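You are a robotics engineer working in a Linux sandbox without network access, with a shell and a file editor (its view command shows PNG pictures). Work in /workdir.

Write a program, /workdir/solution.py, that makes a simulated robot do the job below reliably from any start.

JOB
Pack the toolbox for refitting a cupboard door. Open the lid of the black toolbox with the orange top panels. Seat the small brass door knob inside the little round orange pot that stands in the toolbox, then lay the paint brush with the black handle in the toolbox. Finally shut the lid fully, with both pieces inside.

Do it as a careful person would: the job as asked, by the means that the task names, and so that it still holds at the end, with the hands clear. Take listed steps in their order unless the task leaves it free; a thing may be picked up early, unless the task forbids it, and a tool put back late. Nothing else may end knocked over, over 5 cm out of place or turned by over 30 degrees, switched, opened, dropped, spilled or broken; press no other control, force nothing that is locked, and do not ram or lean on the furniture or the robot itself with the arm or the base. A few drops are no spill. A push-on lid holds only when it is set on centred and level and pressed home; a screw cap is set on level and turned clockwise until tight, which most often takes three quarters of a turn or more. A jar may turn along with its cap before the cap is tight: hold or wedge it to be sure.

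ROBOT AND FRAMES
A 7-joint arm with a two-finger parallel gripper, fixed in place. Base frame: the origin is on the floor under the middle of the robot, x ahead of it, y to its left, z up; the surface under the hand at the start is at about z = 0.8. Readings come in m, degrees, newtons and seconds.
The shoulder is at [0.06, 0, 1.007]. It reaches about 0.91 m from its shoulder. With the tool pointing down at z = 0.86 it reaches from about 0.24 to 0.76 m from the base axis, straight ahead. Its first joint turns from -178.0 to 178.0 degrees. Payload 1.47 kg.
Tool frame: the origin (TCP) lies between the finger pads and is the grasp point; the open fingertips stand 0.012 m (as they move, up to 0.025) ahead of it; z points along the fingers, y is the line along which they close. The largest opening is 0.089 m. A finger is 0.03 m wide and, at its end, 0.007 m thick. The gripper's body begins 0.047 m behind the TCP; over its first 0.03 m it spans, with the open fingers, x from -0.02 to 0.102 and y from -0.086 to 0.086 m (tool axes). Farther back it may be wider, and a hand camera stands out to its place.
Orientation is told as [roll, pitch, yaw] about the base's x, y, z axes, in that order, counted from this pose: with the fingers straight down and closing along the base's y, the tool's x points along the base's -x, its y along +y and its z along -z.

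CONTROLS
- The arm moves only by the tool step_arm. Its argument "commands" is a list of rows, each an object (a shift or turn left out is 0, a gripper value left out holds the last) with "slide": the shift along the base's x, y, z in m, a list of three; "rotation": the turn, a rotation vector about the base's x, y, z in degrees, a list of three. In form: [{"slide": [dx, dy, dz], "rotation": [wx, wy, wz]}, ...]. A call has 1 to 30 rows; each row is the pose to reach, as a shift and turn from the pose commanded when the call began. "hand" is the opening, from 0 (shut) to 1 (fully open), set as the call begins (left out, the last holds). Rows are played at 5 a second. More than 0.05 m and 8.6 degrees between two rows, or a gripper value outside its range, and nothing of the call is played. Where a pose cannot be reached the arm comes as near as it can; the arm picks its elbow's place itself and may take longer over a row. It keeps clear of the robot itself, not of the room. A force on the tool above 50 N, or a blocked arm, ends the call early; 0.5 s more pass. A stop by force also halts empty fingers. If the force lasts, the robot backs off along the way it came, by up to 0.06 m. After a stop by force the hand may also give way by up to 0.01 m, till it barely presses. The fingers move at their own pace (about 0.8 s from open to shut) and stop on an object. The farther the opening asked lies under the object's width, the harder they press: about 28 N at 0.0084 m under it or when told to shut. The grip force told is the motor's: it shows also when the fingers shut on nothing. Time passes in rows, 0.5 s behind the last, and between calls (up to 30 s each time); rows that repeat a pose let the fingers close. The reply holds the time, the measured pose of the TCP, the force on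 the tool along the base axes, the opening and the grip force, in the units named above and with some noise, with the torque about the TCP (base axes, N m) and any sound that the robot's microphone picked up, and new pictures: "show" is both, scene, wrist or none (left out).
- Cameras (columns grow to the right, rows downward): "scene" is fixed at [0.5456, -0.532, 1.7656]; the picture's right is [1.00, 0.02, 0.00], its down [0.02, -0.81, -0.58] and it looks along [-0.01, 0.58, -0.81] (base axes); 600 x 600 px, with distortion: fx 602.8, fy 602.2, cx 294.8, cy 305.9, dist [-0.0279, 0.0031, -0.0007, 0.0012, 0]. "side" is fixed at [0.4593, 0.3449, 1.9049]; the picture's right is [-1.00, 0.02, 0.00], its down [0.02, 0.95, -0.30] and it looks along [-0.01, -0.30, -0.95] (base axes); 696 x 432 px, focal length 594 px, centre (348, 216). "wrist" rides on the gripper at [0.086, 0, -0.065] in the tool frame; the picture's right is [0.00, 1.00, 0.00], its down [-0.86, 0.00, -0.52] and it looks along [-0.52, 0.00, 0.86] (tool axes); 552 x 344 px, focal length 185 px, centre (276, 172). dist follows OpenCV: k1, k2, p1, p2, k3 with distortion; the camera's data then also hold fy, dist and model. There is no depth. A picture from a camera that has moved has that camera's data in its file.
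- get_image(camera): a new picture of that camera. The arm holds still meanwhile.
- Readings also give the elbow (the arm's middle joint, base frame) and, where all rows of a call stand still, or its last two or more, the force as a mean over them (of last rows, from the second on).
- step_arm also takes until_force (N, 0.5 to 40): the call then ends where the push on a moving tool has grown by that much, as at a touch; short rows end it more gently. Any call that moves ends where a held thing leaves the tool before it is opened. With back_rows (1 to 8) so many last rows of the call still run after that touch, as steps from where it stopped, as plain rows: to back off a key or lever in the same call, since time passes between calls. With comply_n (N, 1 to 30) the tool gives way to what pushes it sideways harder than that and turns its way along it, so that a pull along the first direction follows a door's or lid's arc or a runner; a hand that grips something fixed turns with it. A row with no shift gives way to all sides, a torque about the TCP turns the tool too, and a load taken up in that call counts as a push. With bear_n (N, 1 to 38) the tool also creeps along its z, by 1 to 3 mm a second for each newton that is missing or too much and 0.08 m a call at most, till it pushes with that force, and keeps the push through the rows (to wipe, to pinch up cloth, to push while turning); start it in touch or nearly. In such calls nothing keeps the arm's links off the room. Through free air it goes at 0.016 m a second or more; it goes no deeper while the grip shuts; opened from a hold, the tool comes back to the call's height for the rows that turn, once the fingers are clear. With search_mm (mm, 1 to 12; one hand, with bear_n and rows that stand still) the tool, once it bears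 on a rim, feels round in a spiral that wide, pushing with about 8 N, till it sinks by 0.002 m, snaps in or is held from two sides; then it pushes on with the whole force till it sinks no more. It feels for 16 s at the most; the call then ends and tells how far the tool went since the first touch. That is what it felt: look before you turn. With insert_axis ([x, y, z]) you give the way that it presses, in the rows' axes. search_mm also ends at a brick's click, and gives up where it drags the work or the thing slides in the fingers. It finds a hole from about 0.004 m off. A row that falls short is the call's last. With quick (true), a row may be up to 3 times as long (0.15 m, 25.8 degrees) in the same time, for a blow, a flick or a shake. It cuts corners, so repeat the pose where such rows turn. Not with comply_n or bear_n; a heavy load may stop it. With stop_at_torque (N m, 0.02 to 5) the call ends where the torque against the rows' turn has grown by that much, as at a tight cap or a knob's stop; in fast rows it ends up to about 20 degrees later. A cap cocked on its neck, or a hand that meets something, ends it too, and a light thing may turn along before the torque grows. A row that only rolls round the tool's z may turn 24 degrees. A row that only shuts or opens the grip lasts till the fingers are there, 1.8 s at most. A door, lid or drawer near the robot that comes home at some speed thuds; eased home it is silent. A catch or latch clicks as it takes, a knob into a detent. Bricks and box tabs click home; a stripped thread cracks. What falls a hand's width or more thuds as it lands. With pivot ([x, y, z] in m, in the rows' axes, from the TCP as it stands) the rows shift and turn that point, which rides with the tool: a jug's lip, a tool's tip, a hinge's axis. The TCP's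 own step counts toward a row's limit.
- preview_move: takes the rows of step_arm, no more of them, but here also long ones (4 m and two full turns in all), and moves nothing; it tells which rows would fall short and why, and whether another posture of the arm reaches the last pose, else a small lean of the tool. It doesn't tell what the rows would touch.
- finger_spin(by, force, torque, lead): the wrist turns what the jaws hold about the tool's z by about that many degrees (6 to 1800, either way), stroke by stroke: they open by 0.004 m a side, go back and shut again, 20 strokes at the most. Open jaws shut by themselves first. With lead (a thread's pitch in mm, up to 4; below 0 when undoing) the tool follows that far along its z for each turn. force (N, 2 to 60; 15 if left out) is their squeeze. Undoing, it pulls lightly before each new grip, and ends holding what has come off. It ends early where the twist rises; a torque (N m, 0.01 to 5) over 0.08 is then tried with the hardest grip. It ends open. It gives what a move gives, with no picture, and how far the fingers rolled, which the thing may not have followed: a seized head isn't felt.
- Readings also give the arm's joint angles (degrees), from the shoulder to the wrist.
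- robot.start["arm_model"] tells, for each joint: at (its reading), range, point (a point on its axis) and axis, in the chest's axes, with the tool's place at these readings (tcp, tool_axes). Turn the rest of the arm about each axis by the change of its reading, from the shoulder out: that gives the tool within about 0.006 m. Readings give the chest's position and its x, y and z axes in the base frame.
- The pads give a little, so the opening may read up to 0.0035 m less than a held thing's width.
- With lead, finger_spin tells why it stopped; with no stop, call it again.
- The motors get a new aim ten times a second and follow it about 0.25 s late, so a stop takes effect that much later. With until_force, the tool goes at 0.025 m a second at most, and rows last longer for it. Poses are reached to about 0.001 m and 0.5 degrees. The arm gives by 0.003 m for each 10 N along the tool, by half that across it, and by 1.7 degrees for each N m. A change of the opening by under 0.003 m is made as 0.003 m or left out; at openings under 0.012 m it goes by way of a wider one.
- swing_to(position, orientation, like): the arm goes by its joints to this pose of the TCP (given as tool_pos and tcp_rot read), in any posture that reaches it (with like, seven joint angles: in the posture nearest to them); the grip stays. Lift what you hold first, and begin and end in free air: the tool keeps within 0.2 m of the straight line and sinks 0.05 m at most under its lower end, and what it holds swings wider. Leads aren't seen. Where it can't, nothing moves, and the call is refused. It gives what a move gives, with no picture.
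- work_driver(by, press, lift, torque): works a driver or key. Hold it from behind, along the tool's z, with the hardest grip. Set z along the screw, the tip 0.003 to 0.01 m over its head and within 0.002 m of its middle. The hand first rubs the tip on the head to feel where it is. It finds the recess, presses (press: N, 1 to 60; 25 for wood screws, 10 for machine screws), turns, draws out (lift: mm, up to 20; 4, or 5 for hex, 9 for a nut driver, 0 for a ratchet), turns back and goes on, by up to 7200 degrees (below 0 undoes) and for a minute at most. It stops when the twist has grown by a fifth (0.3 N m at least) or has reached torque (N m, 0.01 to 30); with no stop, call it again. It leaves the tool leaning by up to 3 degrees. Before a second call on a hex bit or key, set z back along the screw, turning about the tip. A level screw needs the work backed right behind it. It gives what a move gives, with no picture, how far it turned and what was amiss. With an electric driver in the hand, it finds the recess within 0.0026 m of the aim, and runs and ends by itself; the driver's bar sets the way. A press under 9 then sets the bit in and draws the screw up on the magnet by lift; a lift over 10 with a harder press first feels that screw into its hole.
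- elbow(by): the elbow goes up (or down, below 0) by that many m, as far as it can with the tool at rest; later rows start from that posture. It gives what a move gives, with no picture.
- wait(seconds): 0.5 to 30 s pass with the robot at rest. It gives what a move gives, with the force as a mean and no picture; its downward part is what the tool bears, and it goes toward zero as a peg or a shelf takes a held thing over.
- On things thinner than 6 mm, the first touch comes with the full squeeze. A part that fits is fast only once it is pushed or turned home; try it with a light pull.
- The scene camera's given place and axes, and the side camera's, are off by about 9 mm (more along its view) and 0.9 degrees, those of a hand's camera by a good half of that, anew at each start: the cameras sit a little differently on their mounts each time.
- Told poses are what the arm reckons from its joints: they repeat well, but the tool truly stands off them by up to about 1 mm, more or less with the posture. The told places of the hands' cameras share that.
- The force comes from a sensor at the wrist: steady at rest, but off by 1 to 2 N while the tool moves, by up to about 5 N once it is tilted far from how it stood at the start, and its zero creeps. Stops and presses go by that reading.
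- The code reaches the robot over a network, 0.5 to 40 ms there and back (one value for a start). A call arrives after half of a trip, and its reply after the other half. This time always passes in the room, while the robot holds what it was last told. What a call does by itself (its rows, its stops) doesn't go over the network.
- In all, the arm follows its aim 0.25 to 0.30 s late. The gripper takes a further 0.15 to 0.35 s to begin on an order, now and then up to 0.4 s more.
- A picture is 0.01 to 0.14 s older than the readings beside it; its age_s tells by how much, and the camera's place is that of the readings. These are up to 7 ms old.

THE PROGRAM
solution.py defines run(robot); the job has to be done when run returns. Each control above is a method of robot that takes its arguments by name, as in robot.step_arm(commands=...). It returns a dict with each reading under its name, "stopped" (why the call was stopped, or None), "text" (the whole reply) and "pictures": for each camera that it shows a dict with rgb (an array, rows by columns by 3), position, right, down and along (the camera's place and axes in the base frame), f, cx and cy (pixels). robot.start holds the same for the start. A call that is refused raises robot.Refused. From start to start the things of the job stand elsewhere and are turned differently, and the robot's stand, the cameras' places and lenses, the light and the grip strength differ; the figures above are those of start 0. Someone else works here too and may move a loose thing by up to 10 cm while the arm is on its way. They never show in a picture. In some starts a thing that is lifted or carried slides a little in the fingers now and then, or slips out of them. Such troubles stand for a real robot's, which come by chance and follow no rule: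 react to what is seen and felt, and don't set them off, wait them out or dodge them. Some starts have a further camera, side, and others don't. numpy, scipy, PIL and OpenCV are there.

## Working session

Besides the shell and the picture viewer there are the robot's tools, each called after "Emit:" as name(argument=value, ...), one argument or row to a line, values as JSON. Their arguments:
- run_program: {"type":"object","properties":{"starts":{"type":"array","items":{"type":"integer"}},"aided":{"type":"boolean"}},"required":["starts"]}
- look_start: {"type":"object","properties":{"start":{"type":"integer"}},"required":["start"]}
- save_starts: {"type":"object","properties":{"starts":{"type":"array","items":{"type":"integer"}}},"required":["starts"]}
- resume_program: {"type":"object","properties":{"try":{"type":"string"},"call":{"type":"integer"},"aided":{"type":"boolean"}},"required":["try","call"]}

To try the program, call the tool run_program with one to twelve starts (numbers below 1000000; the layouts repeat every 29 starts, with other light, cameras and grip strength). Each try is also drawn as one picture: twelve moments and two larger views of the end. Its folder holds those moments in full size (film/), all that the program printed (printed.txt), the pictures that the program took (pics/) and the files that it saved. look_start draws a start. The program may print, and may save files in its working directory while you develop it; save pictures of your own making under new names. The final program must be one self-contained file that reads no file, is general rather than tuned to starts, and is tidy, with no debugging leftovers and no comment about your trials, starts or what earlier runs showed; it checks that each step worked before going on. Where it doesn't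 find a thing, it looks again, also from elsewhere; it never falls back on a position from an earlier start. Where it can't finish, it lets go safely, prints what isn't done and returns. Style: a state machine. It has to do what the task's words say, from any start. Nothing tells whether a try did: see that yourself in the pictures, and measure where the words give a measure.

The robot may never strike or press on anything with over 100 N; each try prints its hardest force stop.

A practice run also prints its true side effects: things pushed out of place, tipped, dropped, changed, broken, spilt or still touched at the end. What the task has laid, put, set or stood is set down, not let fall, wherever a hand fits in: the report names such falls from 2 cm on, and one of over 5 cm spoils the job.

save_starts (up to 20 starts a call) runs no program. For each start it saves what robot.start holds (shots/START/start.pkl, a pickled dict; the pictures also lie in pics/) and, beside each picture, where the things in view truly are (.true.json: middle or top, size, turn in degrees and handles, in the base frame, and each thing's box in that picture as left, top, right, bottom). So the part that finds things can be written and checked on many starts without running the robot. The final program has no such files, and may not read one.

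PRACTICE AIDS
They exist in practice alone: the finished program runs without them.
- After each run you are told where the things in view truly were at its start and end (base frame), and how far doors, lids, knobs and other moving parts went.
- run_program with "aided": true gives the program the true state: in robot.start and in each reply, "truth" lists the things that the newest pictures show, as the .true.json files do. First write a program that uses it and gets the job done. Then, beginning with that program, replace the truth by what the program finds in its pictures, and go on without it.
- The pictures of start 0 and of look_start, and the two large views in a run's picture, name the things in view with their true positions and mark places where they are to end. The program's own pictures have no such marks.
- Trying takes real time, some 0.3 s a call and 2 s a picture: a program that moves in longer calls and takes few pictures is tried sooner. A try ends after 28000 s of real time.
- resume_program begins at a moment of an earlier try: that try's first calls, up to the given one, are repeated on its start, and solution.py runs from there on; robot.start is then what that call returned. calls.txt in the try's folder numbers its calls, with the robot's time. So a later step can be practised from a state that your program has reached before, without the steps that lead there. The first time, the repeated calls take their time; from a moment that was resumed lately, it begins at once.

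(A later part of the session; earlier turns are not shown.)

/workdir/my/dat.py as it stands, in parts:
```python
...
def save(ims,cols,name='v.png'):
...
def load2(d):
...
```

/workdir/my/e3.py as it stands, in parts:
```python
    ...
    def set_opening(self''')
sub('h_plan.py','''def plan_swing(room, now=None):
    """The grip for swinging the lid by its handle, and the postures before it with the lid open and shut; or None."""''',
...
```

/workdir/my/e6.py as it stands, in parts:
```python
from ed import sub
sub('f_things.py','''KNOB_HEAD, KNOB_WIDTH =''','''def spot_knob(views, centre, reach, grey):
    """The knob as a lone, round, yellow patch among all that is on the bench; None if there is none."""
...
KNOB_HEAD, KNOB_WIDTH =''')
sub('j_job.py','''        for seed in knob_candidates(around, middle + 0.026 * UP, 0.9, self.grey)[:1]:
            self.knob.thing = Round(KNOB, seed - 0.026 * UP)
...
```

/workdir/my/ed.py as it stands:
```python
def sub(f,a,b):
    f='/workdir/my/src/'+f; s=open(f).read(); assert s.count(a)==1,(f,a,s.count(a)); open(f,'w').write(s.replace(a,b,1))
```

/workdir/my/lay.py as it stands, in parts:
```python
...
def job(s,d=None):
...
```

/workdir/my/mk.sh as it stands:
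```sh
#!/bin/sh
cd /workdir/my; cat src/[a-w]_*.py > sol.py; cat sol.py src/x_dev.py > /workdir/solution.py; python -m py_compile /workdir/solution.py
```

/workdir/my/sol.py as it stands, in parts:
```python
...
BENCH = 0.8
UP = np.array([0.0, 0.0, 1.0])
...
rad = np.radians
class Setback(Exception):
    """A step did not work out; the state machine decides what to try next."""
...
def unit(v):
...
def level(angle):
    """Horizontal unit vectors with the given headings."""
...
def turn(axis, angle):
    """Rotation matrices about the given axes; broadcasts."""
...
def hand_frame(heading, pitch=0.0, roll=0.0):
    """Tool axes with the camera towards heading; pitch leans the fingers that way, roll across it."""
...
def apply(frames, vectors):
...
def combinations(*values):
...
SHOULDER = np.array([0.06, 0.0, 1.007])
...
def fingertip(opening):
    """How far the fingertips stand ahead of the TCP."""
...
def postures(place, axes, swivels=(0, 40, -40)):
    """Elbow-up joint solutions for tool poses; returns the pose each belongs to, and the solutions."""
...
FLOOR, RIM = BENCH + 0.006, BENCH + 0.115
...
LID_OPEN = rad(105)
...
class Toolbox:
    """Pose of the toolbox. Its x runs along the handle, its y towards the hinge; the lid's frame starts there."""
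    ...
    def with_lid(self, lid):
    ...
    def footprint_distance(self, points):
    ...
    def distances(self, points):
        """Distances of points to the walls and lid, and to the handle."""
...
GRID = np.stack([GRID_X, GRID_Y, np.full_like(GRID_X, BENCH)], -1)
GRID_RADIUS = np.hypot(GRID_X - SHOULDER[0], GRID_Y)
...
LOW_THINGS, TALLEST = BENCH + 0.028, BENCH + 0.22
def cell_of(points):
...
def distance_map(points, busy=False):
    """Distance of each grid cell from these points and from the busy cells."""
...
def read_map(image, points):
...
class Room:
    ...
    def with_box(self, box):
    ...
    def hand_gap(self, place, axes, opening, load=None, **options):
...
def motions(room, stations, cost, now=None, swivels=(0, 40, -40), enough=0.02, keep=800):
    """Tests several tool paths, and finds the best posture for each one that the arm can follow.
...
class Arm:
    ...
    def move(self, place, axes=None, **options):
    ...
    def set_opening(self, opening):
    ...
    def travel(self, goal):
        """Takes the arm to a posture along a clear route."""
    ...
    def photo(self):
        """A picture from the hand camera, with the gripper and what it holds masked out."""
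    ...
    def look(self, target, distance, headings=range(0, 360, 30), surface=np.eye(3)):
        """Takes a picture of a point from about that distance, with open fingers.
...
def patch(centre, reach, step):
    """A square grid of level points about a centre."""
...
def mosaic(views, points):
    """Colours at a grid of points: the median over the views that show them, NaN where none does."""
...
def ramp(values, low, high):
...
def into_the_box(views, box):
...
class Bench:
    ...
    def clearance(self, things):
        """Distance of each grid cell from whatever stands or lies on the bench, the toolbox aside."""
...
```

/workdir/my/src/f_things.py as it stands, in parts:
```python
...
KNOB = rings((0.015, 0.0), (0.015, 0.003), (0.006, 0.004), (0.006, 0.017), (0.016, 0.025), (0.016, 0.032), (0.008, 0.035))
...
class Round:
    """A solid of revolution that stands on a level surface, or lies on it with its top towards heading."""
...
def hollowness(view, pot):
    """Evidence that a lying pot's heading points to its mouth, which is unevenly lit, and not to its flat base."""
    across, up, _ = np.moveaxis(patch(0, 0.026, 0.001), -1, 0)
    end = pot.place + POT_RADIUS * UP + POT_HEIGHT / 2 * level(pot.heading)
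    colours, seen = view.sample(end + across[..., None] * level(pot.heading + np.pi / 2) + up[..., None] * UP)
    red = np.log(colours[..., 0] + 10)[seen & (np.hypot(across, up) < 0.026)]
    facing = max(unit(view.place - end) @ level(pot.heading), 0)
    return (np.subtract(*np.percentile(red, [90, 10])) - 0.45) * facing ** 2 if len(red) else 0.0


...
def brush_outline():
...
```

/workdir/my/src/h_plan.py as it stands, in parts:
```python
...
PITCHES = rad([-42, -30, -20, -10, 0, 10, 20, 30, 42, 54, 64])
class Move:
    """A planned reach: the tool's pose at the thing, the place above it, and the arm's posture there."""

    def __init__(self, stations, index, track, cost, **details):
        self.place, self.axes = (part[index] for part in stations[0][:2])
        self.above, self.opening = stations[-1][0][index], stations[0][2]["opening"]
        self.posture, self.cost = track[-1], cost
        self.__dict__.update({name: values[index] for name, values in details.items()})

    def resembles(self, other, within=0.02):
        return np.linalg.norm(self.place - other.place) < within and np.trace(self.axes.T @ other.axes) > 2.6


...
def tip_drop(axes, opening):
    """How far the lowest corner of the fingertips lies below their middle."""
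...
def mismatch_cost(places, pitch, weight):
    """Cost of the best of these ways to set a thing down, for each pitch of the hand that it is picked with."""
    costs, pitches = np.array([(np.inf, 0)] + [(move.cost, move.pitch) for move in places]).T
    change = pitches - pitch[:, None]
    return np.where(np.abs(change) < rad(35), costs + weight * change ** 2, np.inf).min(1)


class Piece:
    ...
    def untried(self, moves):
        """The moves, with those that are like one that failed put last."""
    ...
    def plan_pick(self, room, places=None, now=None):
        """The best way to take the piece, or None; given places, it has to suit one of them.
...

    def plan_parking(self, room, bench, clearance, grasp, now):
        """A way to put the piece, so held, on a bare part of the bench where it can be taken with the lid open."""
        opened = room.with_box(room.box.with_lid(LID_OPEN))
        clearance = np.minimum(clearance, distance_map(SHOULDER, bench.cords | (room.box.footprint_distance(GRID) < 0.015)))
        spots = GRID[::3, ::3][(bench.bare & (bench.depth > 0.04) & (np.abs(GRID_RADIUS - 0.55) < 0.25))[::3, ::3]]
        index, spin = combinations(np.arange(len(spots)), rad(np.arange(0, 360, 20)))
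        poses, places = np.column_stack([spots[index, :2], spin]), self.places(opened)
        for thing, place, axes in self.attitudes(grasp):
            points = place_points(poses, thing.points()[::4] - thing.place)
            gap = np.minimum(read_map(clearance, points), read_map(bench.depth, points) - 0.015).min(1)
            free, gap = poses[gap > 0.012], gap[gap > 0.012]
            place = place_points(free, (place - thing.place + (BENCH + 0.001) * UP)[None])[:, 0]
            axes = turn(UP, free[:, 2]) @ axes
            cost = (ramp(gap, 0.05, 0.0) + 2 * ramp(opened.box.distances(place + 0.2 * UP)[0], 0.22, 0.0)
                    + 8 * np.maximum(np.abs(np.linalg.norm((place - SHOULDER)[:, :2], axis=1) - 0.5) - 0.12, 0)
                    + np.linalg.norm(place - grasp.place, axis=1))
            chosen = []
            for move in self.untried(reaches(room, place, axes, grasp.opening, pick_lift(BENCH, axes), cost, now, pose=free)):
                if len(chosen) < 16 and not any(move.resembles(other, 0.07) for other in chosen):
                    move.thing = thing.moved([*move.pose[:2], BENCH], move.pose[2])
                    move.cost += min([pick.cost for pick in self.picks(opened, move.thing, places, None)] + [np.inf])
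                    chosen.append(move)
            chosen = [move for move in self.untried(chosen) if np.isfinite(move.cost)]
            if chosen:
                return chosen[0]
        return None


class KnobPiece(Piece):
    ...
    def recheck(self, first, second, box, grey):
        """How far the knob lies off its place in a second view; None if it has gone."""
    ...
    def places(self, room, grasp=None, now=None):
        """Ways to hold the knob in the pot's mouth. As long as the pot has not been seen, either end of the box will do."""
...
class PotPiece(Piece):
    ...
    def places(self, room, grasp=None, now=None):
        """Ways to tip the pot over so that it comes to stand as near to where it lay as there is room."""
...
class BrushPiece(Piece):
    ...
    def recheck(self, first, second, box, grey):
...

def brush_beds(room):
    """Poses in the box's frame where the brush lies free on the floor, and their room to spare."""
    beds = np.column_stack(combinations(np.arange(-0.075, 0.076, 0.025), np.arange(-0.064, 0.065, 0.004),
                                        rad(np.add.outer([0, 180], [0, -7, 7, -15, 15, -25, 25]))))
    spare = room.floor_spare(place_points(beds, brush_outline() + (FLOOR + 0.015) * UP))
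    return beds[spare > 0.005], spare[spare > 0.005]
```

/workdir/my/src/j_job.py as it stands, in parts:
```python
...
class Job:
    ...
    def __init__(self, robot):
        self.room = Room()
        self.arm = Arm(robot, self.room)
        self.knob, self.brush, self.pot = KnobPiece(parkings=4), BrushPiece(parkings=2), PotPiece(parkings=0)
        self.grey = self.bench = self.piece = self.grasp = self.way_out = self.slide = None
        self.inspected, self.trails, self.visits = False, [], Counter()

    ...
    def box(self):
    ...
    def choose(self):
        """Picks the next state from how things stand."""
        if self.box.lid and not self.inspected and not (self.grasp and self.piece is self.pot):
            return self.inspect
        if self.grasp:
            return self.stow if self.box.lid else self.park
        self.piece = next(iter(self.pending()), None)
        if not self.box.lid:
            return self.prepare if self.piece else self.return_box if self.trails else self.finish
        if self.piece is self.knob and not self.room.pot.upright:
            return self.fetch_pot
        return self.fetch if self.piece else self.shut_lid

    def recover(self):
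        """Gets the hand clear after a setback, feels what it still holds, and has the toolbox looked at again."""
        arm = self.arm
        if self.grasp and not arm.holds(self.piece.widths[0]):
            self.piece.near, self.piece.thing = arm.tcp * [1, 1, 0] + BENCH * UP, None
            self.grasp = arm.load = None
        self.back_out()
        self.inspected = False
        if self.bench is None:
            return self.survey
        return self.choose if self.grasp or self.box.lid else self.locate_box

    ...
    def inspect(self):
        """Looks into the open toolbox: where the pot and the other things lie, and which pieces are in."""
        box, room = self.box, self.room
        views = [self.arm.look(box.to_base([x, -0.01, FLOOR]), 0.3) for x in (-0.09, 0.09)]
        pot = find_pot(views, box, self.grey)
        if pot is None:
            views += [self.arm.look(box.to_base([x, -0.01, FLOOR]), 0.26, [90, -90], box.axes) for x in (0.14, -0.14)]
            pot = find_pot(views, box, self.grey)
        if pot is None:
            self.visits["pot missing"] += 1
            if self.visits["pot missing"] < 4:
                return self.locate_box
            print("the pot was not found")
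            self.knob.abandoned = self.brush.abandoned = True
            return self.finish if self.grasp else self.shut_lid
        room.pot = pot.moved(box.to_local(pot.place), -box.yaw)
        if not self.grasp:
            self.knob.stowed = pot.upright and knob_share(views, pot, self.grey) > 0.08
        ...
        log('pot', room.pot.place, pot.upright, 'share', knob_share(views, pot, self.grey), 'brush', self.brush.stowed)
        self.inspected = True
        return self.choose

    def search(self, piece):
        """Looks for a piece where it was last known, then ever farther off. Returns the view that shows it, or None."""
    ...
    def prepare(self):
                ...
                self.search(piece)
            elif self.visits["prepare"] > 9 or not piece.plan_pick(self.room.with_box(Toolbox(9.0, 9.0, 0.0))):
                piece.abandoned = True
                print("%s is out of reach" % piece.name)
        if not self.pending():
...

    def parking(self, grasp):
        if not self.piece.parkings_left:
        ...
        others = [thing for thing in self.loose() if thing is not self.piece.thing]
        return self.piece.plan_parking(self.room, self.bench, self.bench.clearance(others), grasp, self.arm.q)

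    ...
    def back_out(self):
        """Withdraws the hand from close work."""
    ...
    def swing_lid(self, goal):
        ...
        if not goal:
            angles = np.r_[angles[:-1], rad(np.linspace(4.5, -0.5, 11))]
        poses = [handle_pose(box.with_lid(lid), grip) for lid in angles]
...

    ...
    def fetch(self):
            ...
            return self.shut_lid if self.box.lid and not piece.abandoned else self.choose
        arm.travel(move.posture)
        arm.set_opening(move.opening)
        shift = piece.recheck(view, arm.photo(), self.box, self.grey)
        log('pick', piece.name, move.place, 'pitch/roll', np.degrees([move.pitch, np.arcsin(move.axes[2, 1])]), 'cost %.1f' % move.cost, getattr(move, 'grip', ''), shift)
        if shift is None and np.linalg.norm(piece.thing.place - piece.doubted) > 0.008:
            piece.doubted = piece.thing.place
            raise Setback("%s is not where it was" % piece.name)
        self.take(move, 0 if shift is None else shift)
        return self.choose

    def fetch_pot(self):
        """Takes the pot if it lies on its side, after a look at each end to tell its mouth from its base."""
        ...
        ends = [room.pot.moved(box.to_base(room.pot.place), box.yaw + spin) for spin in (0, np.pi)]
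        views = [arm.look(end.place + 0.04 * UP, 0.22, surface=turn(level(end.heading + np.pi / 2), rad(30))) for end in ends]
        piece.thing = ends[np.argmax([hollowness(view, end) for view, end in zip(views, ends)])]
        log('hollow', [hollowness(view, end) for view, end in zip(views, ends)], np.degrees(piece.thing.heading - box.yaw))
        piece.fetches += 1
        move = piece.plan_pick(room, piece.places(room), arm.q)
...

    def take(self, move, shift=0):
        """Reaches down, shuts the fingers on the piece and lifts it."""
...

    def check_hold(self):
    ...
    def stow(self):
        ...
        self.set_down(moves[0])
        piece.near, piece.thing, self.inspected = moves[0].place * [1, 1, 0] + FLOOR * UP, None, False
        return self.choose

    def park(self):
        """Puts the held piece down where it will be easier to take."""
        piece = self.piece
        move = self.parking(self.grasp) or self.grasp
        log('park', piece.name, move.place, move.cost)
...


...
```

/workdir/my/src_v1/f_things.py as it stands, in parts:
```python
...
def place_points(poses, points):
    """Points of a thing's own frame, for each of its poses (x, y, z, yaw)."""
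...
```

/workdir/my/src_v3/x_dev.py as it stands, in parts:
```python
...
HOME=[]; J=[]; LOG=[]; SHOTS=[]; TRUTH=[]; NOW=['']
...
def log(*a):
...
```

```bash
cd /workdir/my; rm -rf src_v4; cp -r src src_v4; cat > e7.py <<'E'
from ed import sub
sub('f_things.py','''    facing = max(unit(view.place - end) @ level(pot.heading), 0)
    return (np.subtract(*np.percentile(red, [90, 10])) - 0.45) * facing ** 2 if len(red) else 0.0''',
'''    facing = ramp(unit(view.place - end) @ level(pot.heading), 0.2, 0.5)
    return (np.subtract(*np.percentile(red, [90, 10])) - 0.3) * facing if len(red) else 0.0''')
sub('j_job.py','''        views = [arm.look(end.place + 0.04 * UP, 0.22, surface=turn(level(end.heading + np.pi / 2), rad(30))) for end in ends]
        piece.thing = ends[np.argmax([hollowness(view, end) for view, end in zip(views, ends)])]
        log('hollow', [hollowness(view, end) for view, end in zip(views, ends)], np.degrees(piece.thing.heading - box.yaw))
''','''        slopes = [turn(level(end.heading + np.pi / 2), rad(30)) for end in ends]
        views = self.inside + [arm.look(ends[0].place + 0.04 * UP, 0.22, surface=slope) for slope in slopes]
        piece.thing = max(ends, key=lambda end: sum(hollowness(view, end) for view in into_the_box(views, box)))
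        log('hollow', [[hollowness(view, end) for view in into_the_box(views, box)] for end in ends], np.degrees(piece.thing.heading - box.yaw))
''')
s=open('src/j_job.py').read()
s=s.replace('''        self.inspected, self.trails, self.visits = False, [], Counter()''','''        self.inside, self.trails, self.visits = [], [], Counter()''')
s=s.replace('not self.inspected and','not self.inside and').replace('self.inspected = False','self.inside = []').replace('self.inspected = True','self.inside = views')
s=s.replace('''piece.near, piece.thing, self.inspected = moves[0].place * [1, 1, 0] + FLOOR * UP, None, False''','''piece.near, piece.thing, self.inside = moves[0].place * [1, 1, 0] + FLOOR * UP, None, []''')
assert 'inspected' not in s
open('src/j_job.py','w').write(s)
sub('j_job.py','angles = np.r_[angles[:-1], rad(np.linspace(4.5, -0.5, 11))]','angles = np.r_[angles[:-2], rad(np.linspace(8, -1, 21))]')
sub('h_plan.py','''

def brush_beds(room):''','''
    def plan_rake(self, room, bench, knob, now):
        """A way to take the brush and sweep a knob from beyond reach nearer with the side of its head, or None."""
        brush = self.thing
        picks = [move for move in self.untried(self.picks(room, brush, None, now)) if abs(move.axes[2, 1]) < 0.01]
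        if not picks:
            return None
        index, side, slant = combinations(range(len(picks)), [1, -1], rad([12, 18, 25, 35, 50]))
        yaw = np.arctan2(knob.place[1], knob.place[0] - SHOULDER[0]) + side * slant
        middle = knob.place - 0.075 * level(yaw) - 0.056 * level(yaw + side * np.pi / 2) + 0.005 * UP
        sweep, spin = 0.1 * level(yaw + side * rad(110)), turn(UP, yaw - brush.yaw)
        place = middle + apply(spin, np.array([move.place for move in picks])[index] - brush.place)
        axes = spin @ np.array([move.axes for move in picks])[index]
        outline = place_points(np.column_stack([middle[:, :2], yaw]), brush_outline())
        swept = np.concatenate([outline + share * sweep[:, None] for share in (0, 0.5, 1, 1.4)], 1)
        tall = distance_map(SHOULDER, (room.heights > LOW_THINGS) | (room.box.footprint_distance(GRID) < 0))
        free = (read_map(tall, swept).min(1) > 0.01) & (read_map(bench.depth, knob.place + sweep) > 0.03)
        cost = 0.3 * np.array([move.cost for move in picks])[index] - 4 * slant
        cost += ramp(read_map(bench.clearance([]), swept).min(1), 0.02, 0) + np.where(free, 0, np.inf)
        arguments = {"opening": self.WIDTH, "close": True}
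        stations = [(place + shift, axes, arguments) for shift in (0, sweep, sweep + 0.07 * UP, 0.07 * UP)]
        for found in motions(room, stations, cost):
            if np.isfinite(found[2]):
                return picks[index[found[0]]], Move(stations, *found, sweep=sweep)
        return None


def brush_beds(room):''')
sub('j_job.py','''            elif self.visits["prepare"] > 9 or not piece.plan_pick(self.room.with_box(Toolbox(9.0, 9.0, 0.0))):
                piece.abandoned = True
''','''            elif self.visits["prepare"] > 12 or not piece.plan_pick(self.room.with_box(Toolbox(9.0, 9.0, 0.0))):
                if piece is self.knob and self.visits["rake"] < 4 and self.brush.thing and not self.brush.stowed:
                    return self.rake
                piece.abandoned = True
''')
sub('j_job.py','''        arm.travel(move.posture)
        arm.set_opening(move.opening)
        shift = piece.recheck(view, arm.photo(), self.box, self.grey)
        log('pick', piece.name, move.place, 'pitch/roll', np.degrees([move.pitch, np.arcsin(move.axes[2, 1])]), 'cost %.1f' % move.cost, getattr(move, 'grip', ''), shift)
        if shift is None and np.linalg.norm(piece.thing.place - piece.doubted) > 0.008:
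            piece.doubted = piece.thing.place
            raise Setback("%s is not where it was" % piece.name)
        self.take(move, 0 if shift is None else shift)
        return self.choose
''','''        self.take(move, self.approach(move, view))
        return self.choose

    def rake(self):
        """Sweeps a knob that lies beyond reach nearer with the brush."""
        arm, knob, self.piece = self.arm, self.knob, self.brush
        view = self.search(self.brush)
        plan = view and self.brush.plan_rake(self.room, self.bench, knob.thing, arm.q)
        if plan is None:
            return self.choose
        pick, stroke = plan
        self.take(pick, self.approach(pick, view))
        log('rake', knob.thing.place, stroke.place, stroke.sweep, stroke.cost)
        arm.travel(stroke.posture)
        self.check_hold()
        knob.near, knob.thing, self.way_out = knob.thing.place + 0.7 * stroke.sweep, None, stroke.above
        arm.move(stroke.place, stroke.axes, until_force=5)
        if arm.tcp[2] < stroke.place[2] + 0.012:
            arm.move(arm.place + stroke.sweep, until_force=8)
        self.back_out()
        self.check_hold()
        return self.choose
''')
sub('j_job.py','''    def take(self, move, shift=0):''','''    def approach(self, move, view):
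        """Brings the hand above the piece and compares it with the earlier view; tells how far off it lies."""
        arm, piece = self.arm, self.piece
        arm.travel(move.posture)
        arm.set_opening(move.opening)
        shift = piece.recheck(view, arm.photo(), self.box, self.grey)
        log('pick', piece.name, move.place, 'pitch/roll', np.degrees([move.pitch, np.arcsin(move.axes[2, 1])]), 'cost %.1f' % move.cost, getattr(move, 'grip', ''), shift)
        if shift is None and np.linalg.norm(piece.thing.place - piece.doubted) > 0.008:
            piece.doubted = piece.thing.place
            raise Setback("%s is not where it was" % piece.name)
        return 0 if shift is None else shift

    def take(self, move, shift=0):''')
E
PYTHONPATH=. python e7.py; ./mk.sh
cat > t62.py <<'E'
from lay import *
from multiprocessing import Pool
def one(d):
    J=job(0,'/workdir/runs/'+d); k=J.knob.thing.place; u=unit((k-SHOULDER)*[1,1,0]); out=[]
    for R in (.92,.96,1.0):
        K=Round(KNOB,SHOULDER*[1,1,0]+R*u+BENCH*UP); t=time.time(); p=J.brush.plan_rake(J.room,J.bench,K,J.arm.q)
        out.append('%.2f d%.2f '%(R,read_map(J.bench.depth,K.place[None])[0])+('none' if p is None else 'grip %d pitch %d gain %.3f cost %.1f'%(p[0].grip,np.degrees(p[0].pitch),-p[1].sweep@u,p[1].cost)))
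    return d,out,round(time.time()-t,1)
with Pool(2) as P:
    for r in P.map(one,['027_start219','028_start234','028_start240','028_start245','028_start249','028_start251','028_start252','028_start254','027_start209','027_start210','027_start213','027_start214','027_start218','027_start221','026_start226','026_start206','026_start217','027_start231']): print(r)
E
OMP_NUM_THREADS=1 python t62.py
```

```text
('027_start219', ['0.92 d0.00 none', '0.96 d0.00 none', '1.00 d0.00 none'], 0.1)
('028_start234', ['0.92 d0.05 grip 1 pitch -29 gain 0.053 cost 0.3', '0.96 d0.02 none', '1.00 d0.00 none'], 0.1)
('028_start240', ['0.92 d0.00 none', '0.96 d0.00 none', '1.00 d0.00 none'], 0.1)
('028_start245', ['0.92 d0.00 none', '0.96 d0.00 none', '1.00 d0.00 none'], 0.1)
('028_start249', ['0.92 d0.04 grip 1 pitch -29 gain 0.053 cost 0.3', '0.96 d0.00 none', '1.00 d0.00 none'], 0.1)
('028_start251', ['0.92 d0.07 none', '0.96 d0.04 none', '1.00 d0.00 none'], 0.0)
('028_start252', ['0.92 d0.00 none', '0.96 d0.00 none', '1.00 d0.00 none'], 0.1)
('028_start254', ['0.92 d0.02 none', '0.96 d0.00 none', '1.00 d0.00 none'], 0.1)
('027_start209', ['0.92 d0.00 none', '0.96 d0.00 none', '1.00 d0.00 none'], 0.1)
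('027_start210', ['0.92 d0.00 none', '0.96 d0.00 none', '1.00 d0.00 none'], 0.1)
('027_start213', ['0.92 d0.06 none', '0.96 d0.02 none', '1.00 d0.00 none'], 0.0)
('027_start214', ['0.92 d0.03 none', '0.96 d0.00 none', '1.00 d0.00 none'], 0.0)
('027_start218', ['0.92 d0.00 none', '0.96 d0.00 none', '1.00 d0.00 none'], 0.1)
('027_start221', ['0.92 d0.10 none', '0.96 d0.06 none', '1.00 d0.02 none'], 0.0)
('026_start226', ['0.92 d0.06 none', '0.96 d0.02 none', '1.00 d0.00 none'], 0.0)
('026_start206', ['0.92 d0.06 none', '0.96 d0.03 none', '1.00 d0.00 none'], 0.0)
('026_start217', ['0.92 d0.03 none', '0.96 d0.00 none', '1.00 d0.00 none'], 0.0)
('027_start231', ['0.92 d0.08 none', '0.96 d0.04 none', '1.00 d0.01 none'], 0.0)
```

```bash
cd /workdir/my; cat > t63.py <<'E'
from lay import *
ims=[]
for d in ['027_start219','028_start254','027_start214']:
    J=job(0,'/workdir/runs/'+d); V,D=load2('/workdir/runs/'+d); views=V[:19]
    pts=patch(np.array([.65,-.1,BENCH]),.55,.003); im=np.nan_to_num(mosaic(views,pts)).clip(0,255)
    dep=read_map(J.bench.depth,pts); im[(dep>0)&(dep<.005)]=[0,255,0]
    R=np.hypot(pts[...,0]-.06,pts[...,1]); im[abs(R-.915)<.0015]=[255,0,0]
    im[np.linalg.norm((pts-[.957,-.221,BENCH]),axis=-1)<.006]=[255,255,0]
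    ims.append(im)
save(ims,3)
E
python t63.py
```

```text
(no output)
```

View /workdir/my/v.png

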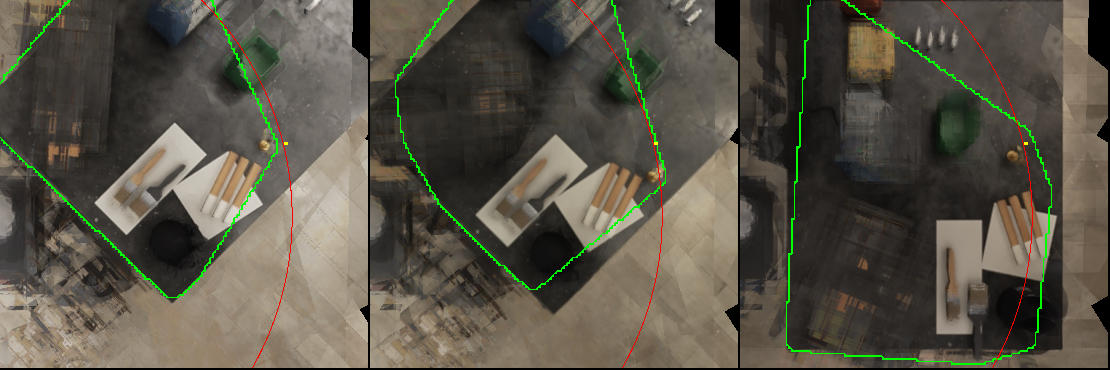

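```bash
cd /workdir/my; cat > e8.py <<'E'
from ed import sub
sub('h_plan.py','''        free = (read_map(tall, swept).min(1) > 0.01) & (read_map(bench.depth, knob.place + sweep) > 0.03)
        cost = 0.3 * np.array([move.cost for move in picks])[index] - 4 * slant
        cost += ramp(read_map(bench.clearance([]), swept).min(1), 0.02, 0) + np.where(free, 0, np.inf)
''','''        cost = 0.3 * np.array([move.cost for move in picks])[index] - 4 * slant
        cost += np.where(read_map(tall, swept).min(1) > 0.01, 0, np.inf) + ramp(read_map(bench.depth, knob.place + sweep), 0.04, 0)
        cost += ramp(read_map(bench.clearance([]), knob.place + sweep), 0.04, 0)
''')
E
PYTHONPATH=. python e8.py; ./mk.sh; OMP_NUM_THREADS=1 python t62.py | sed 's/grip //g; s/pitch //g'
```

```text
('027_start219', ['0.92 d0.00 5 -20 gain 0.062 cost 0.3', '0.96 d0.00 none', '1.00 d0.00 none'], 0.1)
('028_start234', ['0.92 d0.05 1 -29 gain 0.053 cost -0.7', '0.96 d0.02 none', '1.00 d0.00 none'], 0.1)
('028_start240', ['0.92 d0.00 none', '0.96 d0.00 none', '1.00 d0.00 none'], 0.1)
('028_start245', ['0.92 d0.00 2 42 gain 0.071 cost -0.5', '0.96 d0.00 none', '1.00 d0.00 none'], 0.1)
('028_start249', ['0.92 d0.04 1 -29 gain 0.053 cost -0.7', '0.96 d0.00 none', '1.00 d0.00 none'], 0.1)
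('028_start251', ['0.92 d0.07 none', '0.96 d0.04 none', '1.00 d0.00 none'], 0.0)
('028_start252', ['0.92 d0.00 1 -29 gain 0.053 cost 0.1', '0.96 d0.00 none', '1.00 d0.00 none'], 0.1)
('028_start254', ['0.92 d0.02 none', '0.96 d0.00 none', '1.00 d0.00 none'], 0.1)
('027_start209', ['0.92 d0.00 none', '0.96 d0.00 none', '1.00 d0.00 none'], 0.1)
('027_start210', ['0.92 d0.00 none', '0.96 d0.00 none', '1.00 d0.00 none'], 0.1)
('027_start213', ['0.92 d0.06 none', '0.96 d0.02 none', '1.00 d0.00 none'], 0.0)
('027_start214', ['0.92 d0.03 none', '0.96 d0.00 none', '1.00 d0.00 none'], 0.0)
('027_start218', ['0.92 d0.00 4 20 gain 0.053 cost 0.4', '0.96 d0.00 none', '1.00 d0.00 none'], 0.1)
('027_start221', ['0.92 d0.10 none', '0.96 d0.06 none', '1.00 d0.02 none'], 0.0)
('026_start226', ['0.92 d0.06 none', '0.96 d0.02 none', '1.00 d0.00 none'], 0.0)
('026_start206', ['0.92 d0.06 none', '0.96 d0.03 none', '1.00 d0.00 none'], 0.0)
('026_start217', ['0.92 d0.03 none', '0.96 d0.00 none', '1.00 d0.00 none'], 0.0)
('027_start231', ['0.92 d0.08 none', '0.96 d0.04 none', '1.00 d0.01 none'], 0.0)
```

```bash
cd /workdir/my; cat > t64.py <<'E'
from lay import *
for d in ['028_start251','027_start219','026_start206']:
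    J=job(0,'/workdir/runs/'+d); room=J.room; brush=J.brush.thing
    picks=[m for m in J.brush.picks(room,brush,None,None) if abs(m.axes[2,1])<.01]
    print(d,sorted((int(m.grip),int(round(np.degrees(m.pitch)))) for m in picks))
    k=J.knob.thing.place; u=unit((k-SHOULDER)*[1,1,0]); K=SHOULDER*[1,1,0]+.94*u+BENCH*UP
    index, side, slant = combinations(range(len(picks)), [1, -1], rad([12, 18, 25, 35, 50]))
    yaw = np.arctan2(K[1], K[0] - SHOULDER[0]) + side * slant
    middle = K - 0.075 * level(yaw) - 0.056 * level(yaw + side * np.pi / 2) + 0.005 * UP
    sweep, spin = 0.1 * level(yaw + side * rad(110)), turn(UP, yaw - brush.yaw)
    place = middle + apply(spin, np.array([move.place for move in picks])[index] - brush.place)
    axes = spin @ np.array([move.axes for move in picks])[index]
    outline = place_points(np.column_stack([middle[:, :2], yaw]), brush_outline())
    swept = np.concatenate([outline + share * sweep[:, None] for share in (0, 0.5, 1, 1.4)], 1)
    tall = distance_map(SHOULDER, (room.heights > LOW_THINGS) | (room.box.footprint_distance(GRID) < 0))
    free=read_map(tall,swept).min(1)>.01; hg=room.hand_gap(place,axes,.021,close=True)>0
    i,q=postures(place,axes); r=np.isin(np.arange(len(place)),i)
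    print(' free',set(zip(side[free].tolist(),np.degrees(slant[free]).round().tolist())),'hand',hg.mean(),'reach',[(int(picks[index[j]].grip),int(np.degrees(picks[index[j]].pitch).round()),int(side[j]*np.degrees(slant[j]).round()),bool(hg[j])) for j in np.flatnonzero(r)][:30])
E
python t64.py
```

```text
028_start251 []Traceback (most recent call last):
  File "/workdir/my/t64.py", line 11, in <module>
    place = middle + apply(spin, np.array([move.place for move in picks])[index] - brush.place)
                                 ~~~~~~~~~~~~~~~~~~~~~~~~~~~~~~~~~~~~~~~~^^^^^^^
IndexError: arrays used as indices must be of integer (or boolean) type
```

```bash
cd /workdir/my; sed -i "s/\['028_start251','027_start219','026_start206'\]/['027_start219','026_start206','028_start254','027_start209','027_start210']/" t64.py; python t64.py | cut -c1-900
```

```text
027_start219 [(0, -30), (0, -20), (0, -10), (0, 0), (0, 10), (0, 20), (0, 30), (1, -30), (1, -20), (1, -10), (1, 0), (1, 10), (1, 20), (1, 30), (2, -30), (2, -20), (2, -10), (2, 0), (2, 10), (2, 20), (3, -20), (3, -10), (3, 0), (3, 10), (3, 20), (3, 30), (3, 42), (4, -30), (4, -20), (4, -10), (4, 0), (4, 10), (4, 20), (5, -20), (5, -10), (5, 0), (5, 10), (5, 20), (5, 30), (5, 42)]
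 free {(1, 12.0), (1, 18.0), (-1, 35.0), (-1, 25.0), (-1, 18.0), (-1, 12.0), (1, 35.0), (1, 25.0)} hand 0.92 reach [(5, -20, 12, True), (5, -20, -12, True), (4, 20, 12, True), (4, 20, -12, True)]
026_start206 []Traceback (most recent call last):
  File "/workdir/my/t64.py", line 11, in <module>
    place = middle + apply(spin, np.array([move.place for move in picks])[index] - brush.place)
                                 ~~~~~~~~~~~~~~~~~~~~~~~~~~~~~~~~~~~~~~~~^^^^^^^
IndexError: arrays used as indices must be of integer (or boolean) type
```

```bash
cd /workdir/my; cat > e9.py <<'E'
from ed import sub
s=open('src/h_plan.py').read()
a=s.index('    def plan_rake('); b=s.index('\n\ndef brush_beds')
s=s[:a]+'''    def strokes(self, room, bench, knob):
        """Ways to sweep a knob from beyond reach nearer with the side of the brush's head, held level."""
        grip, pitch, roll, slant = combinations(range(len(self.GRIPS)), np.union1d(PITCHES, -PITCHES), rad([0, -12, 12]),
                                                rad(np.outer([1, -1], [12, 18, 25, 35, 50])))
        along, side = np.array(self.GRIPS)[grip].T
        yaw = np.arctan2(knob.place[1], knob.place[0] - SHOULDER[0]) + slant
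        middle = knob.place - 0.075 * level(yaw) - 0.056 * level(yaw + np.sign(slant) * np.pi / 2)
        sweep, axes = 0.1 * level(yaw + np.sign(slant) * rad(110)), hand_frame(yaw + side, pitch, roll)
        tips = middle + along[:, None] * level(yaw) + (0.004 + tip_drop(axes, self.WIDTH))[:, None] * UP
        outline = place_points(np.column_stack([middle[:, :2], yaw]), brush_outline())
        swept = np.concatenate([outline + share * sweep[:, None] for share in (0, 0.5, 1, 1.4)], 1)
        tall = distance_map(SHOULDER, (room.heights > LOW_THINGS) | (room.box.footprint_distance(GRID) < 0))
        cost = 4 * (1 - np.abs(slant)) + 10 * roll ** 2 + np.where(read_map(tall, swept).min(1) > 0.01, 0, np.inf)
        cost += sum(ramp(read_map(room_left, knob.place + sweep), 0.04, 0) for room_left in (bench.depth, bench.clearance([])))
        place, arguments = tips - fingertip(self.WIDTH) * axes[..., 2], {"opening": self.WIDTH, "close": True}
        stations = [(place + shift, axes, arguments) for shift in (0, sweep, sweep + 0.07 * UP, 0.07 * UP)]
        return [Move(stations, *found, grip=grip, pitch=pitch, sweep=sweep, leeway=0 * pitch)
                for found in motions(room, stations, cost) if np.isfinite(found[2])]
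'''+s[b:]
open('src/h_plan.py','w').write(s)
sub('h_plan.py','''    """A planned reach: the tool's pose at the thing, the place above it, and the arm's posture there."""
''','''    """A planned reach: the tool's pose at the thing, the place above it, and the arm's posture there.

    leeway is how far the hand's pitch may differ from the one that the thing was picked with.
    """
    leeway = rad(35)
''')
sub('h_plan.py','''    costs, pitches = np.array([(np.inf, 0)] + [(move.cost, move.pitch) for move in places]).T
    change = pitches - pitch[:, None]
    return np.where(np.abs(change) < rad(35), costs''','''    costs, pitches, leeways = np.array([(np.inf, 0, 0)] + [(move.cost, move.pitch, move.leeway) for move in places]).T
    change = pitches - pitch[:, None]
    return np.where(np.abs(change) <= leeways, costs''')
sub('h_plan.py','''    def plan_parking(self, room, bench, clearance, grasp, now):
        """A way to put the piece, so held, on a bare part of the bench where it can be taken with the lid open."""
        opened = room.with_box(room.box.with_lid(LID_OPEN))
''','''    def plan_parking(self, room, bench, clearance, grasp, now, uses=None):
        """A way to put the piece, so held, on a bare part of the bench where it can be taken for one of these uses.

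        If none are given, it is to go into the open toolbox next.
        """
        later = room if uses else room.with_box(room.box.with_lid(LID_OPEN))
''')
sub('h_plan.py','''spin]), self.places(opened)''','''spin]), uses or self.places(later)''')
sub('h_plan.py','''ramp(opened.box.distances(''','''ramp(later.box.distances(''')
sub('h_plan.py','''self.picks(opened, move.thing''','''self.picks(later, move.thing''')
s=open('src/j_job.py').read()
a=s.index('    def rake(self):'); b=s.index('    def fetch_pot(')
s=s[:a]+'''    def rake(self):
        """Sweeps a knob that lies beyond reach nearer with the brush, which is first laid afresh if it lies awkwardly."""
        arm, knob, brush, self.piece = self.arm, self.knob, self.brush, self.brush
        strokes = brush.strokes(self.room, self.bench, knob.thing)
        view = self.search(brush) if strokes else None
        pick = view and (brush.plan_pick(self.room, strokes, arm.q) or brush.plan_pick(self.room, None, arm.q))
        if not pick:
            return self.choose
        self.take(pick, self.approach(pick, view))
        stroke = next((move for move in strokes if (move.grip, move.pitch) == (pick.grip, pick.pitch)), None)
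        if stroke is None:
            return self.park(strokes)
        log('rake', knob.thing.place, stroke.place, stroke.sweep, stroke.cost)
        arm.travel(stroke.posture)
        self.check_hold()
        knob.near, knob.thing, self.way_out = knob.thing.place + 0.7 * stroke.sweep, None, stroke.above
        arm.move(stroke.place, stroke.axes, until_force=5)
        if arm.tcp[2] < stroke.place[2] + 0.012:
            arm.move(arm.place + stroke.sweep, until_force=8)
            arm.move(arm.place - 0.3 * stroke.sweep)
        self.back_out()
        self.check_hold()
        return self.park

'''+s[b:]
open('src/j_job.py','w').write(s)
sub('j_job.py','''    def parking(self, grasp):''','''    def parking(self, grasp, uses=None):''')
sub('j_job.py','''self.bench.clearance(others), grasp, self.arm.q)''','''self.bench.clearance(others), grasp, self.arm.q, uses)''')
sub('j_job.py','''    def park(self):''','''    def park(self, uses=None):''')
sub('j_job.py','''        move = self.parking(self.grasp) or self.grasp''','''        move = self.parking(self.grasp, uses) or self.grasp''')
sub('j_job.py','BrushPiece(parkings=2)','BrushPiece(parkings=5)')
E
PYTHONPATH=. python e9.py; ./mk.sh
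cat > t62.py <<'E'
from lay import *
from multiprocessing import Pool
def one(d):
    J=job(0,'/workdir/runs/'+d); k=J.knob.thing.place; u=unit((k-SHOULDER)*[1,1,0]); out=[]; B=J.piece=J.brush
    for R in (.925,.96):
        J.knob.thing=K=Round(KNOB,SHOULDER*[1,1,0]+R*u+BENCH*UP); t=time.time(); S=B.strokes(J.room,J.bench,K)
        if not S: out.append('no stroke'); continue
        p=B.plan_pick(J.room,S,J.arm.q); w='direct'
        if not p:
            g=B.plan_pick(J.room,None,J.arm.q); m=J.parking(g,S); w='relaid'
            if not m: out.append('no parking'); continue
            p=B.picks(J.room,m.thing,S,None)[0]
        s=next(m for m in S if (m.grip,m.pitch)==(p.grip,p.pitch))
        out.append('%s g%d p%d gain %.3f c%.1f'%(w,p.grip,np.degrees(p.pitch).round(),-s.sweep@u,p.cost))
    return d,out,round(time.time()-t,1)
with Pool(2) as P:
    for r in P.map(one,['027_start219','028_start234','028_start240','028_start245','028_start249','028_start251','028_start252','028_start254','027_start209','027_start210','027_start213','027_start214','027_start218','027_start221','026_start226','026_start206','026_start217','027_start231']): print(r)
E
OMP_NUM_THREADS=1 python t62.py
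```

```text
('027_start219', ['direct g3 p-30 gain 0.071 c3.7', 'direct g2 p30 gain 0.053 c5.6'], 0.1)
('028_start234', ['direct g3 p-30 gain 0.071 c3.5', 'direct g2 p30 gain 0.053 c5.5'], 0.1)
('028_start240', ['direct g5 p-20 gain 0.071 c4.5', 'no stroke'], 0.1)
('028_start245', ['direct g2 p42 gain 0.071 c4.0', 'no stroke'], 0.1)
('028_start249', ['direct g3 p-30 gain 0.071 c3.6', 'direct g2 p30 gain 0.053 c4.8'], 0.1)
('028_start251', ['relaid g4 p20 gain 0.071 c4.2', 'no stroke'], 0.1)
('028_start252', ['direct g3 p-30 gain 0.071 c3.9', 'no stroke'], 0.1)
('028_start254', ['direct g1 p-30 gain 0.062 c3.7', 'direct g2 p30 gain 0.053 c5.6'], 0.1)
('027_start209', ['no stroke', 'no stroke'], 0.1)
('027_start210', ['no stroke', 'no stroke'], 0.1)
('027_start213', ['no stroke', 'no stroke'], 0.0)
('027_start214', ['relaid g2 p30 gain 0.071 c3.2', 'no stroke'], 0.1)
('027_start218', ['direct g3 p-30 gain 0.062 c4.5', 'no stroke'], 0.1)
('027_start221', ['no stroke', 'no stroke'], 0.1)
('026_start226', ['no stroke', 'no stroke'], 0.1)
('026_start206', ['no stroke', 'no stroke'], 0.1)
('026_start217', ['no stroke', 'direct g4 p54 gain 0.082 c5.3'], 0.1)
('027_start231', ['direct g4 p54 gain 0.082 c3.5', 'direct g4 p42 gain 0.071 c4.0'], 0.1)
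```

```bash
cd /workdir/my; cat > t64.py <<'E'
from lay import *
ims=[]
for d in ['027_start221','027_start213','026_start206','028_start240','027_start209','027_start214']:
    J=job(0,'/workdir/runs/'+d); V,D=load2('/workdir/runs/'+d); views=V[:19]
    k=J.knob.thing.place; u=unit((k-SHOULDER)*[1,1,0]); K=SHOULDER*[1,1,0]+.94*u+BENCH*UP
    pts=patch(K-.1*u,.27,.0015); im=np.nan_to_num(mosaic(views,pts)).clip(0,255)
    h=J.room.heights[cell_of(pts)]; im[h>LOW_THINGS]=im[h>LOW_THINGS]*.6+[90,0,0]
    im[np.linalg.norm(pts-K,axis=-1)<.012]=[255,255,0]
    ims.append(im)
save(ims,3)
E
python t64.py
```

```text
(no output)
```

View /workdir/my/v.png

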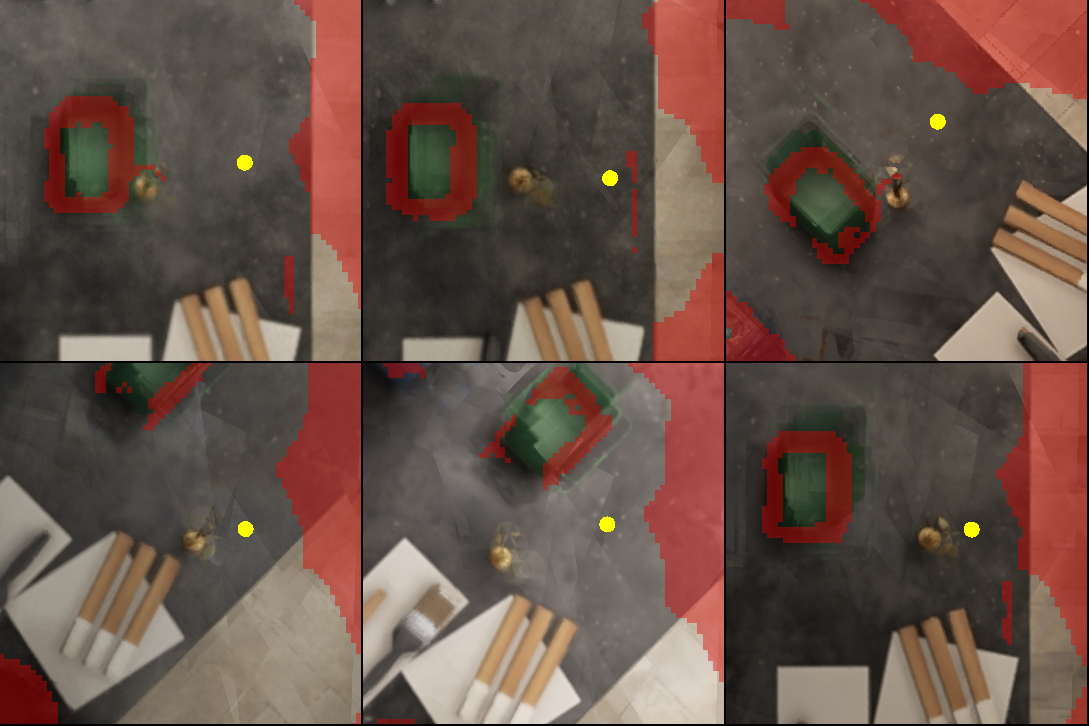

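```bash
cd /workdir/my; cat > e8.py <<'E'
from ed import sub
sub('h_plan.py','''tall = distance_map(SHOULDER, (room.heights > LOW_THINGS) | (room''','''tall = distance_map(SHOULDER, (room.heights > LOW_THINGS) & (GRID_RADIUS < 0.9) | (room''')
E
PYTHONPATH=. python e8.py; ./mk.sh; OMP_NUM_THREADS=1 python t62.py
cat > hook2.py <<'E'

_pp=KnobPiece.plan_pick
def plan_pick(self,room,places=None,now=None):
    if J[0].visits['survey'] and HOME and not J[0].visits['rake'] and J[0].visits['prepare']==1: return None
    return _pp(self,room,places,now)
KnobPiece.plan_pick=plan_pick
E

```

```text
('027_start219', ['direct g3 p-30 gain 0.071 c3.7', 'direct g2 p30 gain 0.053 c5.6'], 0.1)
('028_start234', ['direct g3 p-30 gain 0.071 c3.5', 'direct g2 p30 gain 0.053 c4.5'], 0.1)
('028_start240', ['direct g5 p-20 gain 0.071 c4.5', 'direct g2 p30 gain 0.053 c7.0'], 0.1)
('028_start245', ['direct g2 p42 gain 0.071 c4.0', 'direct g4 p42 gain 0.071 c4.4'], 0.1)
('028_start249', ['direct g3 p-30 gain 0.071 c3.6', 'direct g2 p30 gain 0.053 c4.8'], 0.1)
('028_start251', ['relaid g4 p20 gain 0.071 c4.2', 'relaid g4 p30 gain 0.062 c5.2'], 0.8)
('028_start252', ['direct g3 p-30 gain 0.071 c3.9', 'direct g2 p30 gain 0.053 c5.6'], 0.1)
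('028_start254', ['direct g1 p-30 gain 0.062 c3.7', 'direct g2 p30 gain 0.053 c5.6'], 0.1)
('027_start209', ['direct g2 p42 gain 0.082 c6.3', 'no stroke'], 0.1)
('027_start210', ['no stroke', 'no stroke'], 0.1)
('027_start213', ['no stroke', 'direct g4 p54 gain 0.082 c6.1'], 0.1)
('027_start214', ['relaid g2 p30 gain 0.071 c3.2', 'relaid g4 p30 gain 0.071 c5.0'], 0.8)
('027_start218', ['direct g3 p-30 gain 0.071 c4.4', 'direct g2 p30 gain 0.053 c5.8'], 0.1)
('027_start221', ['no stroke', 'no stroke'], 0.0)
('026_start226', ['no stroke', 'no stroke'], 0.0)
('026_start206', ['no stroke', 'no stroke'], 0.0)
('026_start217', ['no stroke', 'direct g4 p54 gain 0.082 c5.3'], 0.1)
('027_start231', ['direct g4 p54 gain 0.082 c3.5', 'direct g4 p42 gain 0.071 c4.0'], 0.1)
```

Emit:
run_program(
  starts=[219],
  aided=true,
)

```text
start 219: the program ran to its end; ended at 223 s after 138 calls; force stops 0; side effects: none; picture: runs/029_start219/film.png
truly, at the start (base frame, m): toolbox lid middle [0.323, -0.391, 0.935], turned to -0.0 degrees (shut 0.0, open 105.0); cupboard knob middle [0.887, -0.214, 0.817], turned -165.0 degrees; paint brush middle [0.569, -0.08, 0.808], turned 137.0 degrees; toolbox middle [0.323, -0.391, 0.857], turned -85.0 degrees
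truly, at the end (base frame, m): toolbox lid middle [0.323, -0.391, 0.935], turned to -0.0 degrees (shut 0.0, open 105.0); cupboard knob middle [0.331, -0.515, 0.827], turned 90.0 degrees; paint brush middle [0.375, -0.364, 0.814], turned -85.0 degrees; toolbox middle [0.323, -0.391, 0.857], turned -85.0 degrees
truly, parts that move: toolbox lid turns from 0 (shut) to 105 (open) degrees: -0 at the start, -0 to 105 on the way, -0 at the end; ultrasonic bath start button slides from 0 (shut) to 4 (open) mm: -0 at the start, -0 to -0 on the way, -0 at the end
The toolbox is packed and shut.
347 s real, 223 sim
```

```bash
cd /workdir/my; cat >> hook2.py <<'E'
_st=BrushPiece.strokes
def strokes(self,room,bench,knob):
    u=unit((knob.place-SHOULDER)*[1,1,0])
    return [m for m in _st(self,room,bench,knob) if -m.sweep@u<.075 and abs(m.pitch)>rad(15)]
BrushPiece.strokes=strokes
E
sed -i "s/J\[0\].visits\['survey'\] and HOME and not J\[0\].visits\['rake'\] and J\[0\].visits\['prepare'\]==1/not any(l.startswith('rake') for l in LOG) and J[0].visits['rake']<3/" hook2.py; cat hook2.py >> /workdir/solution.py; cat hook2.py
```

```text
_pp=KnobPiece.plan_pick
def plan_pick(self,room,places=None,now=None):
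    if not any(l.startswith('rake') for l in LOG) and J[0].visits['rake']<3: return None
    return _pp(self,room,places,now)
KnobPiece.plan_pick=plan_pick
_st=BrushPiece.strokes
def strokes(self,room,bench,knob):
    u=unit((knob.place-SHOULDER)*[1,1,0])
    return [m for m in _st(self,room,bench,knob) if -m.sweep@u<.075 and abs(m.pitch)>rad(15)]
BrushPiece.strokes=strokes
```

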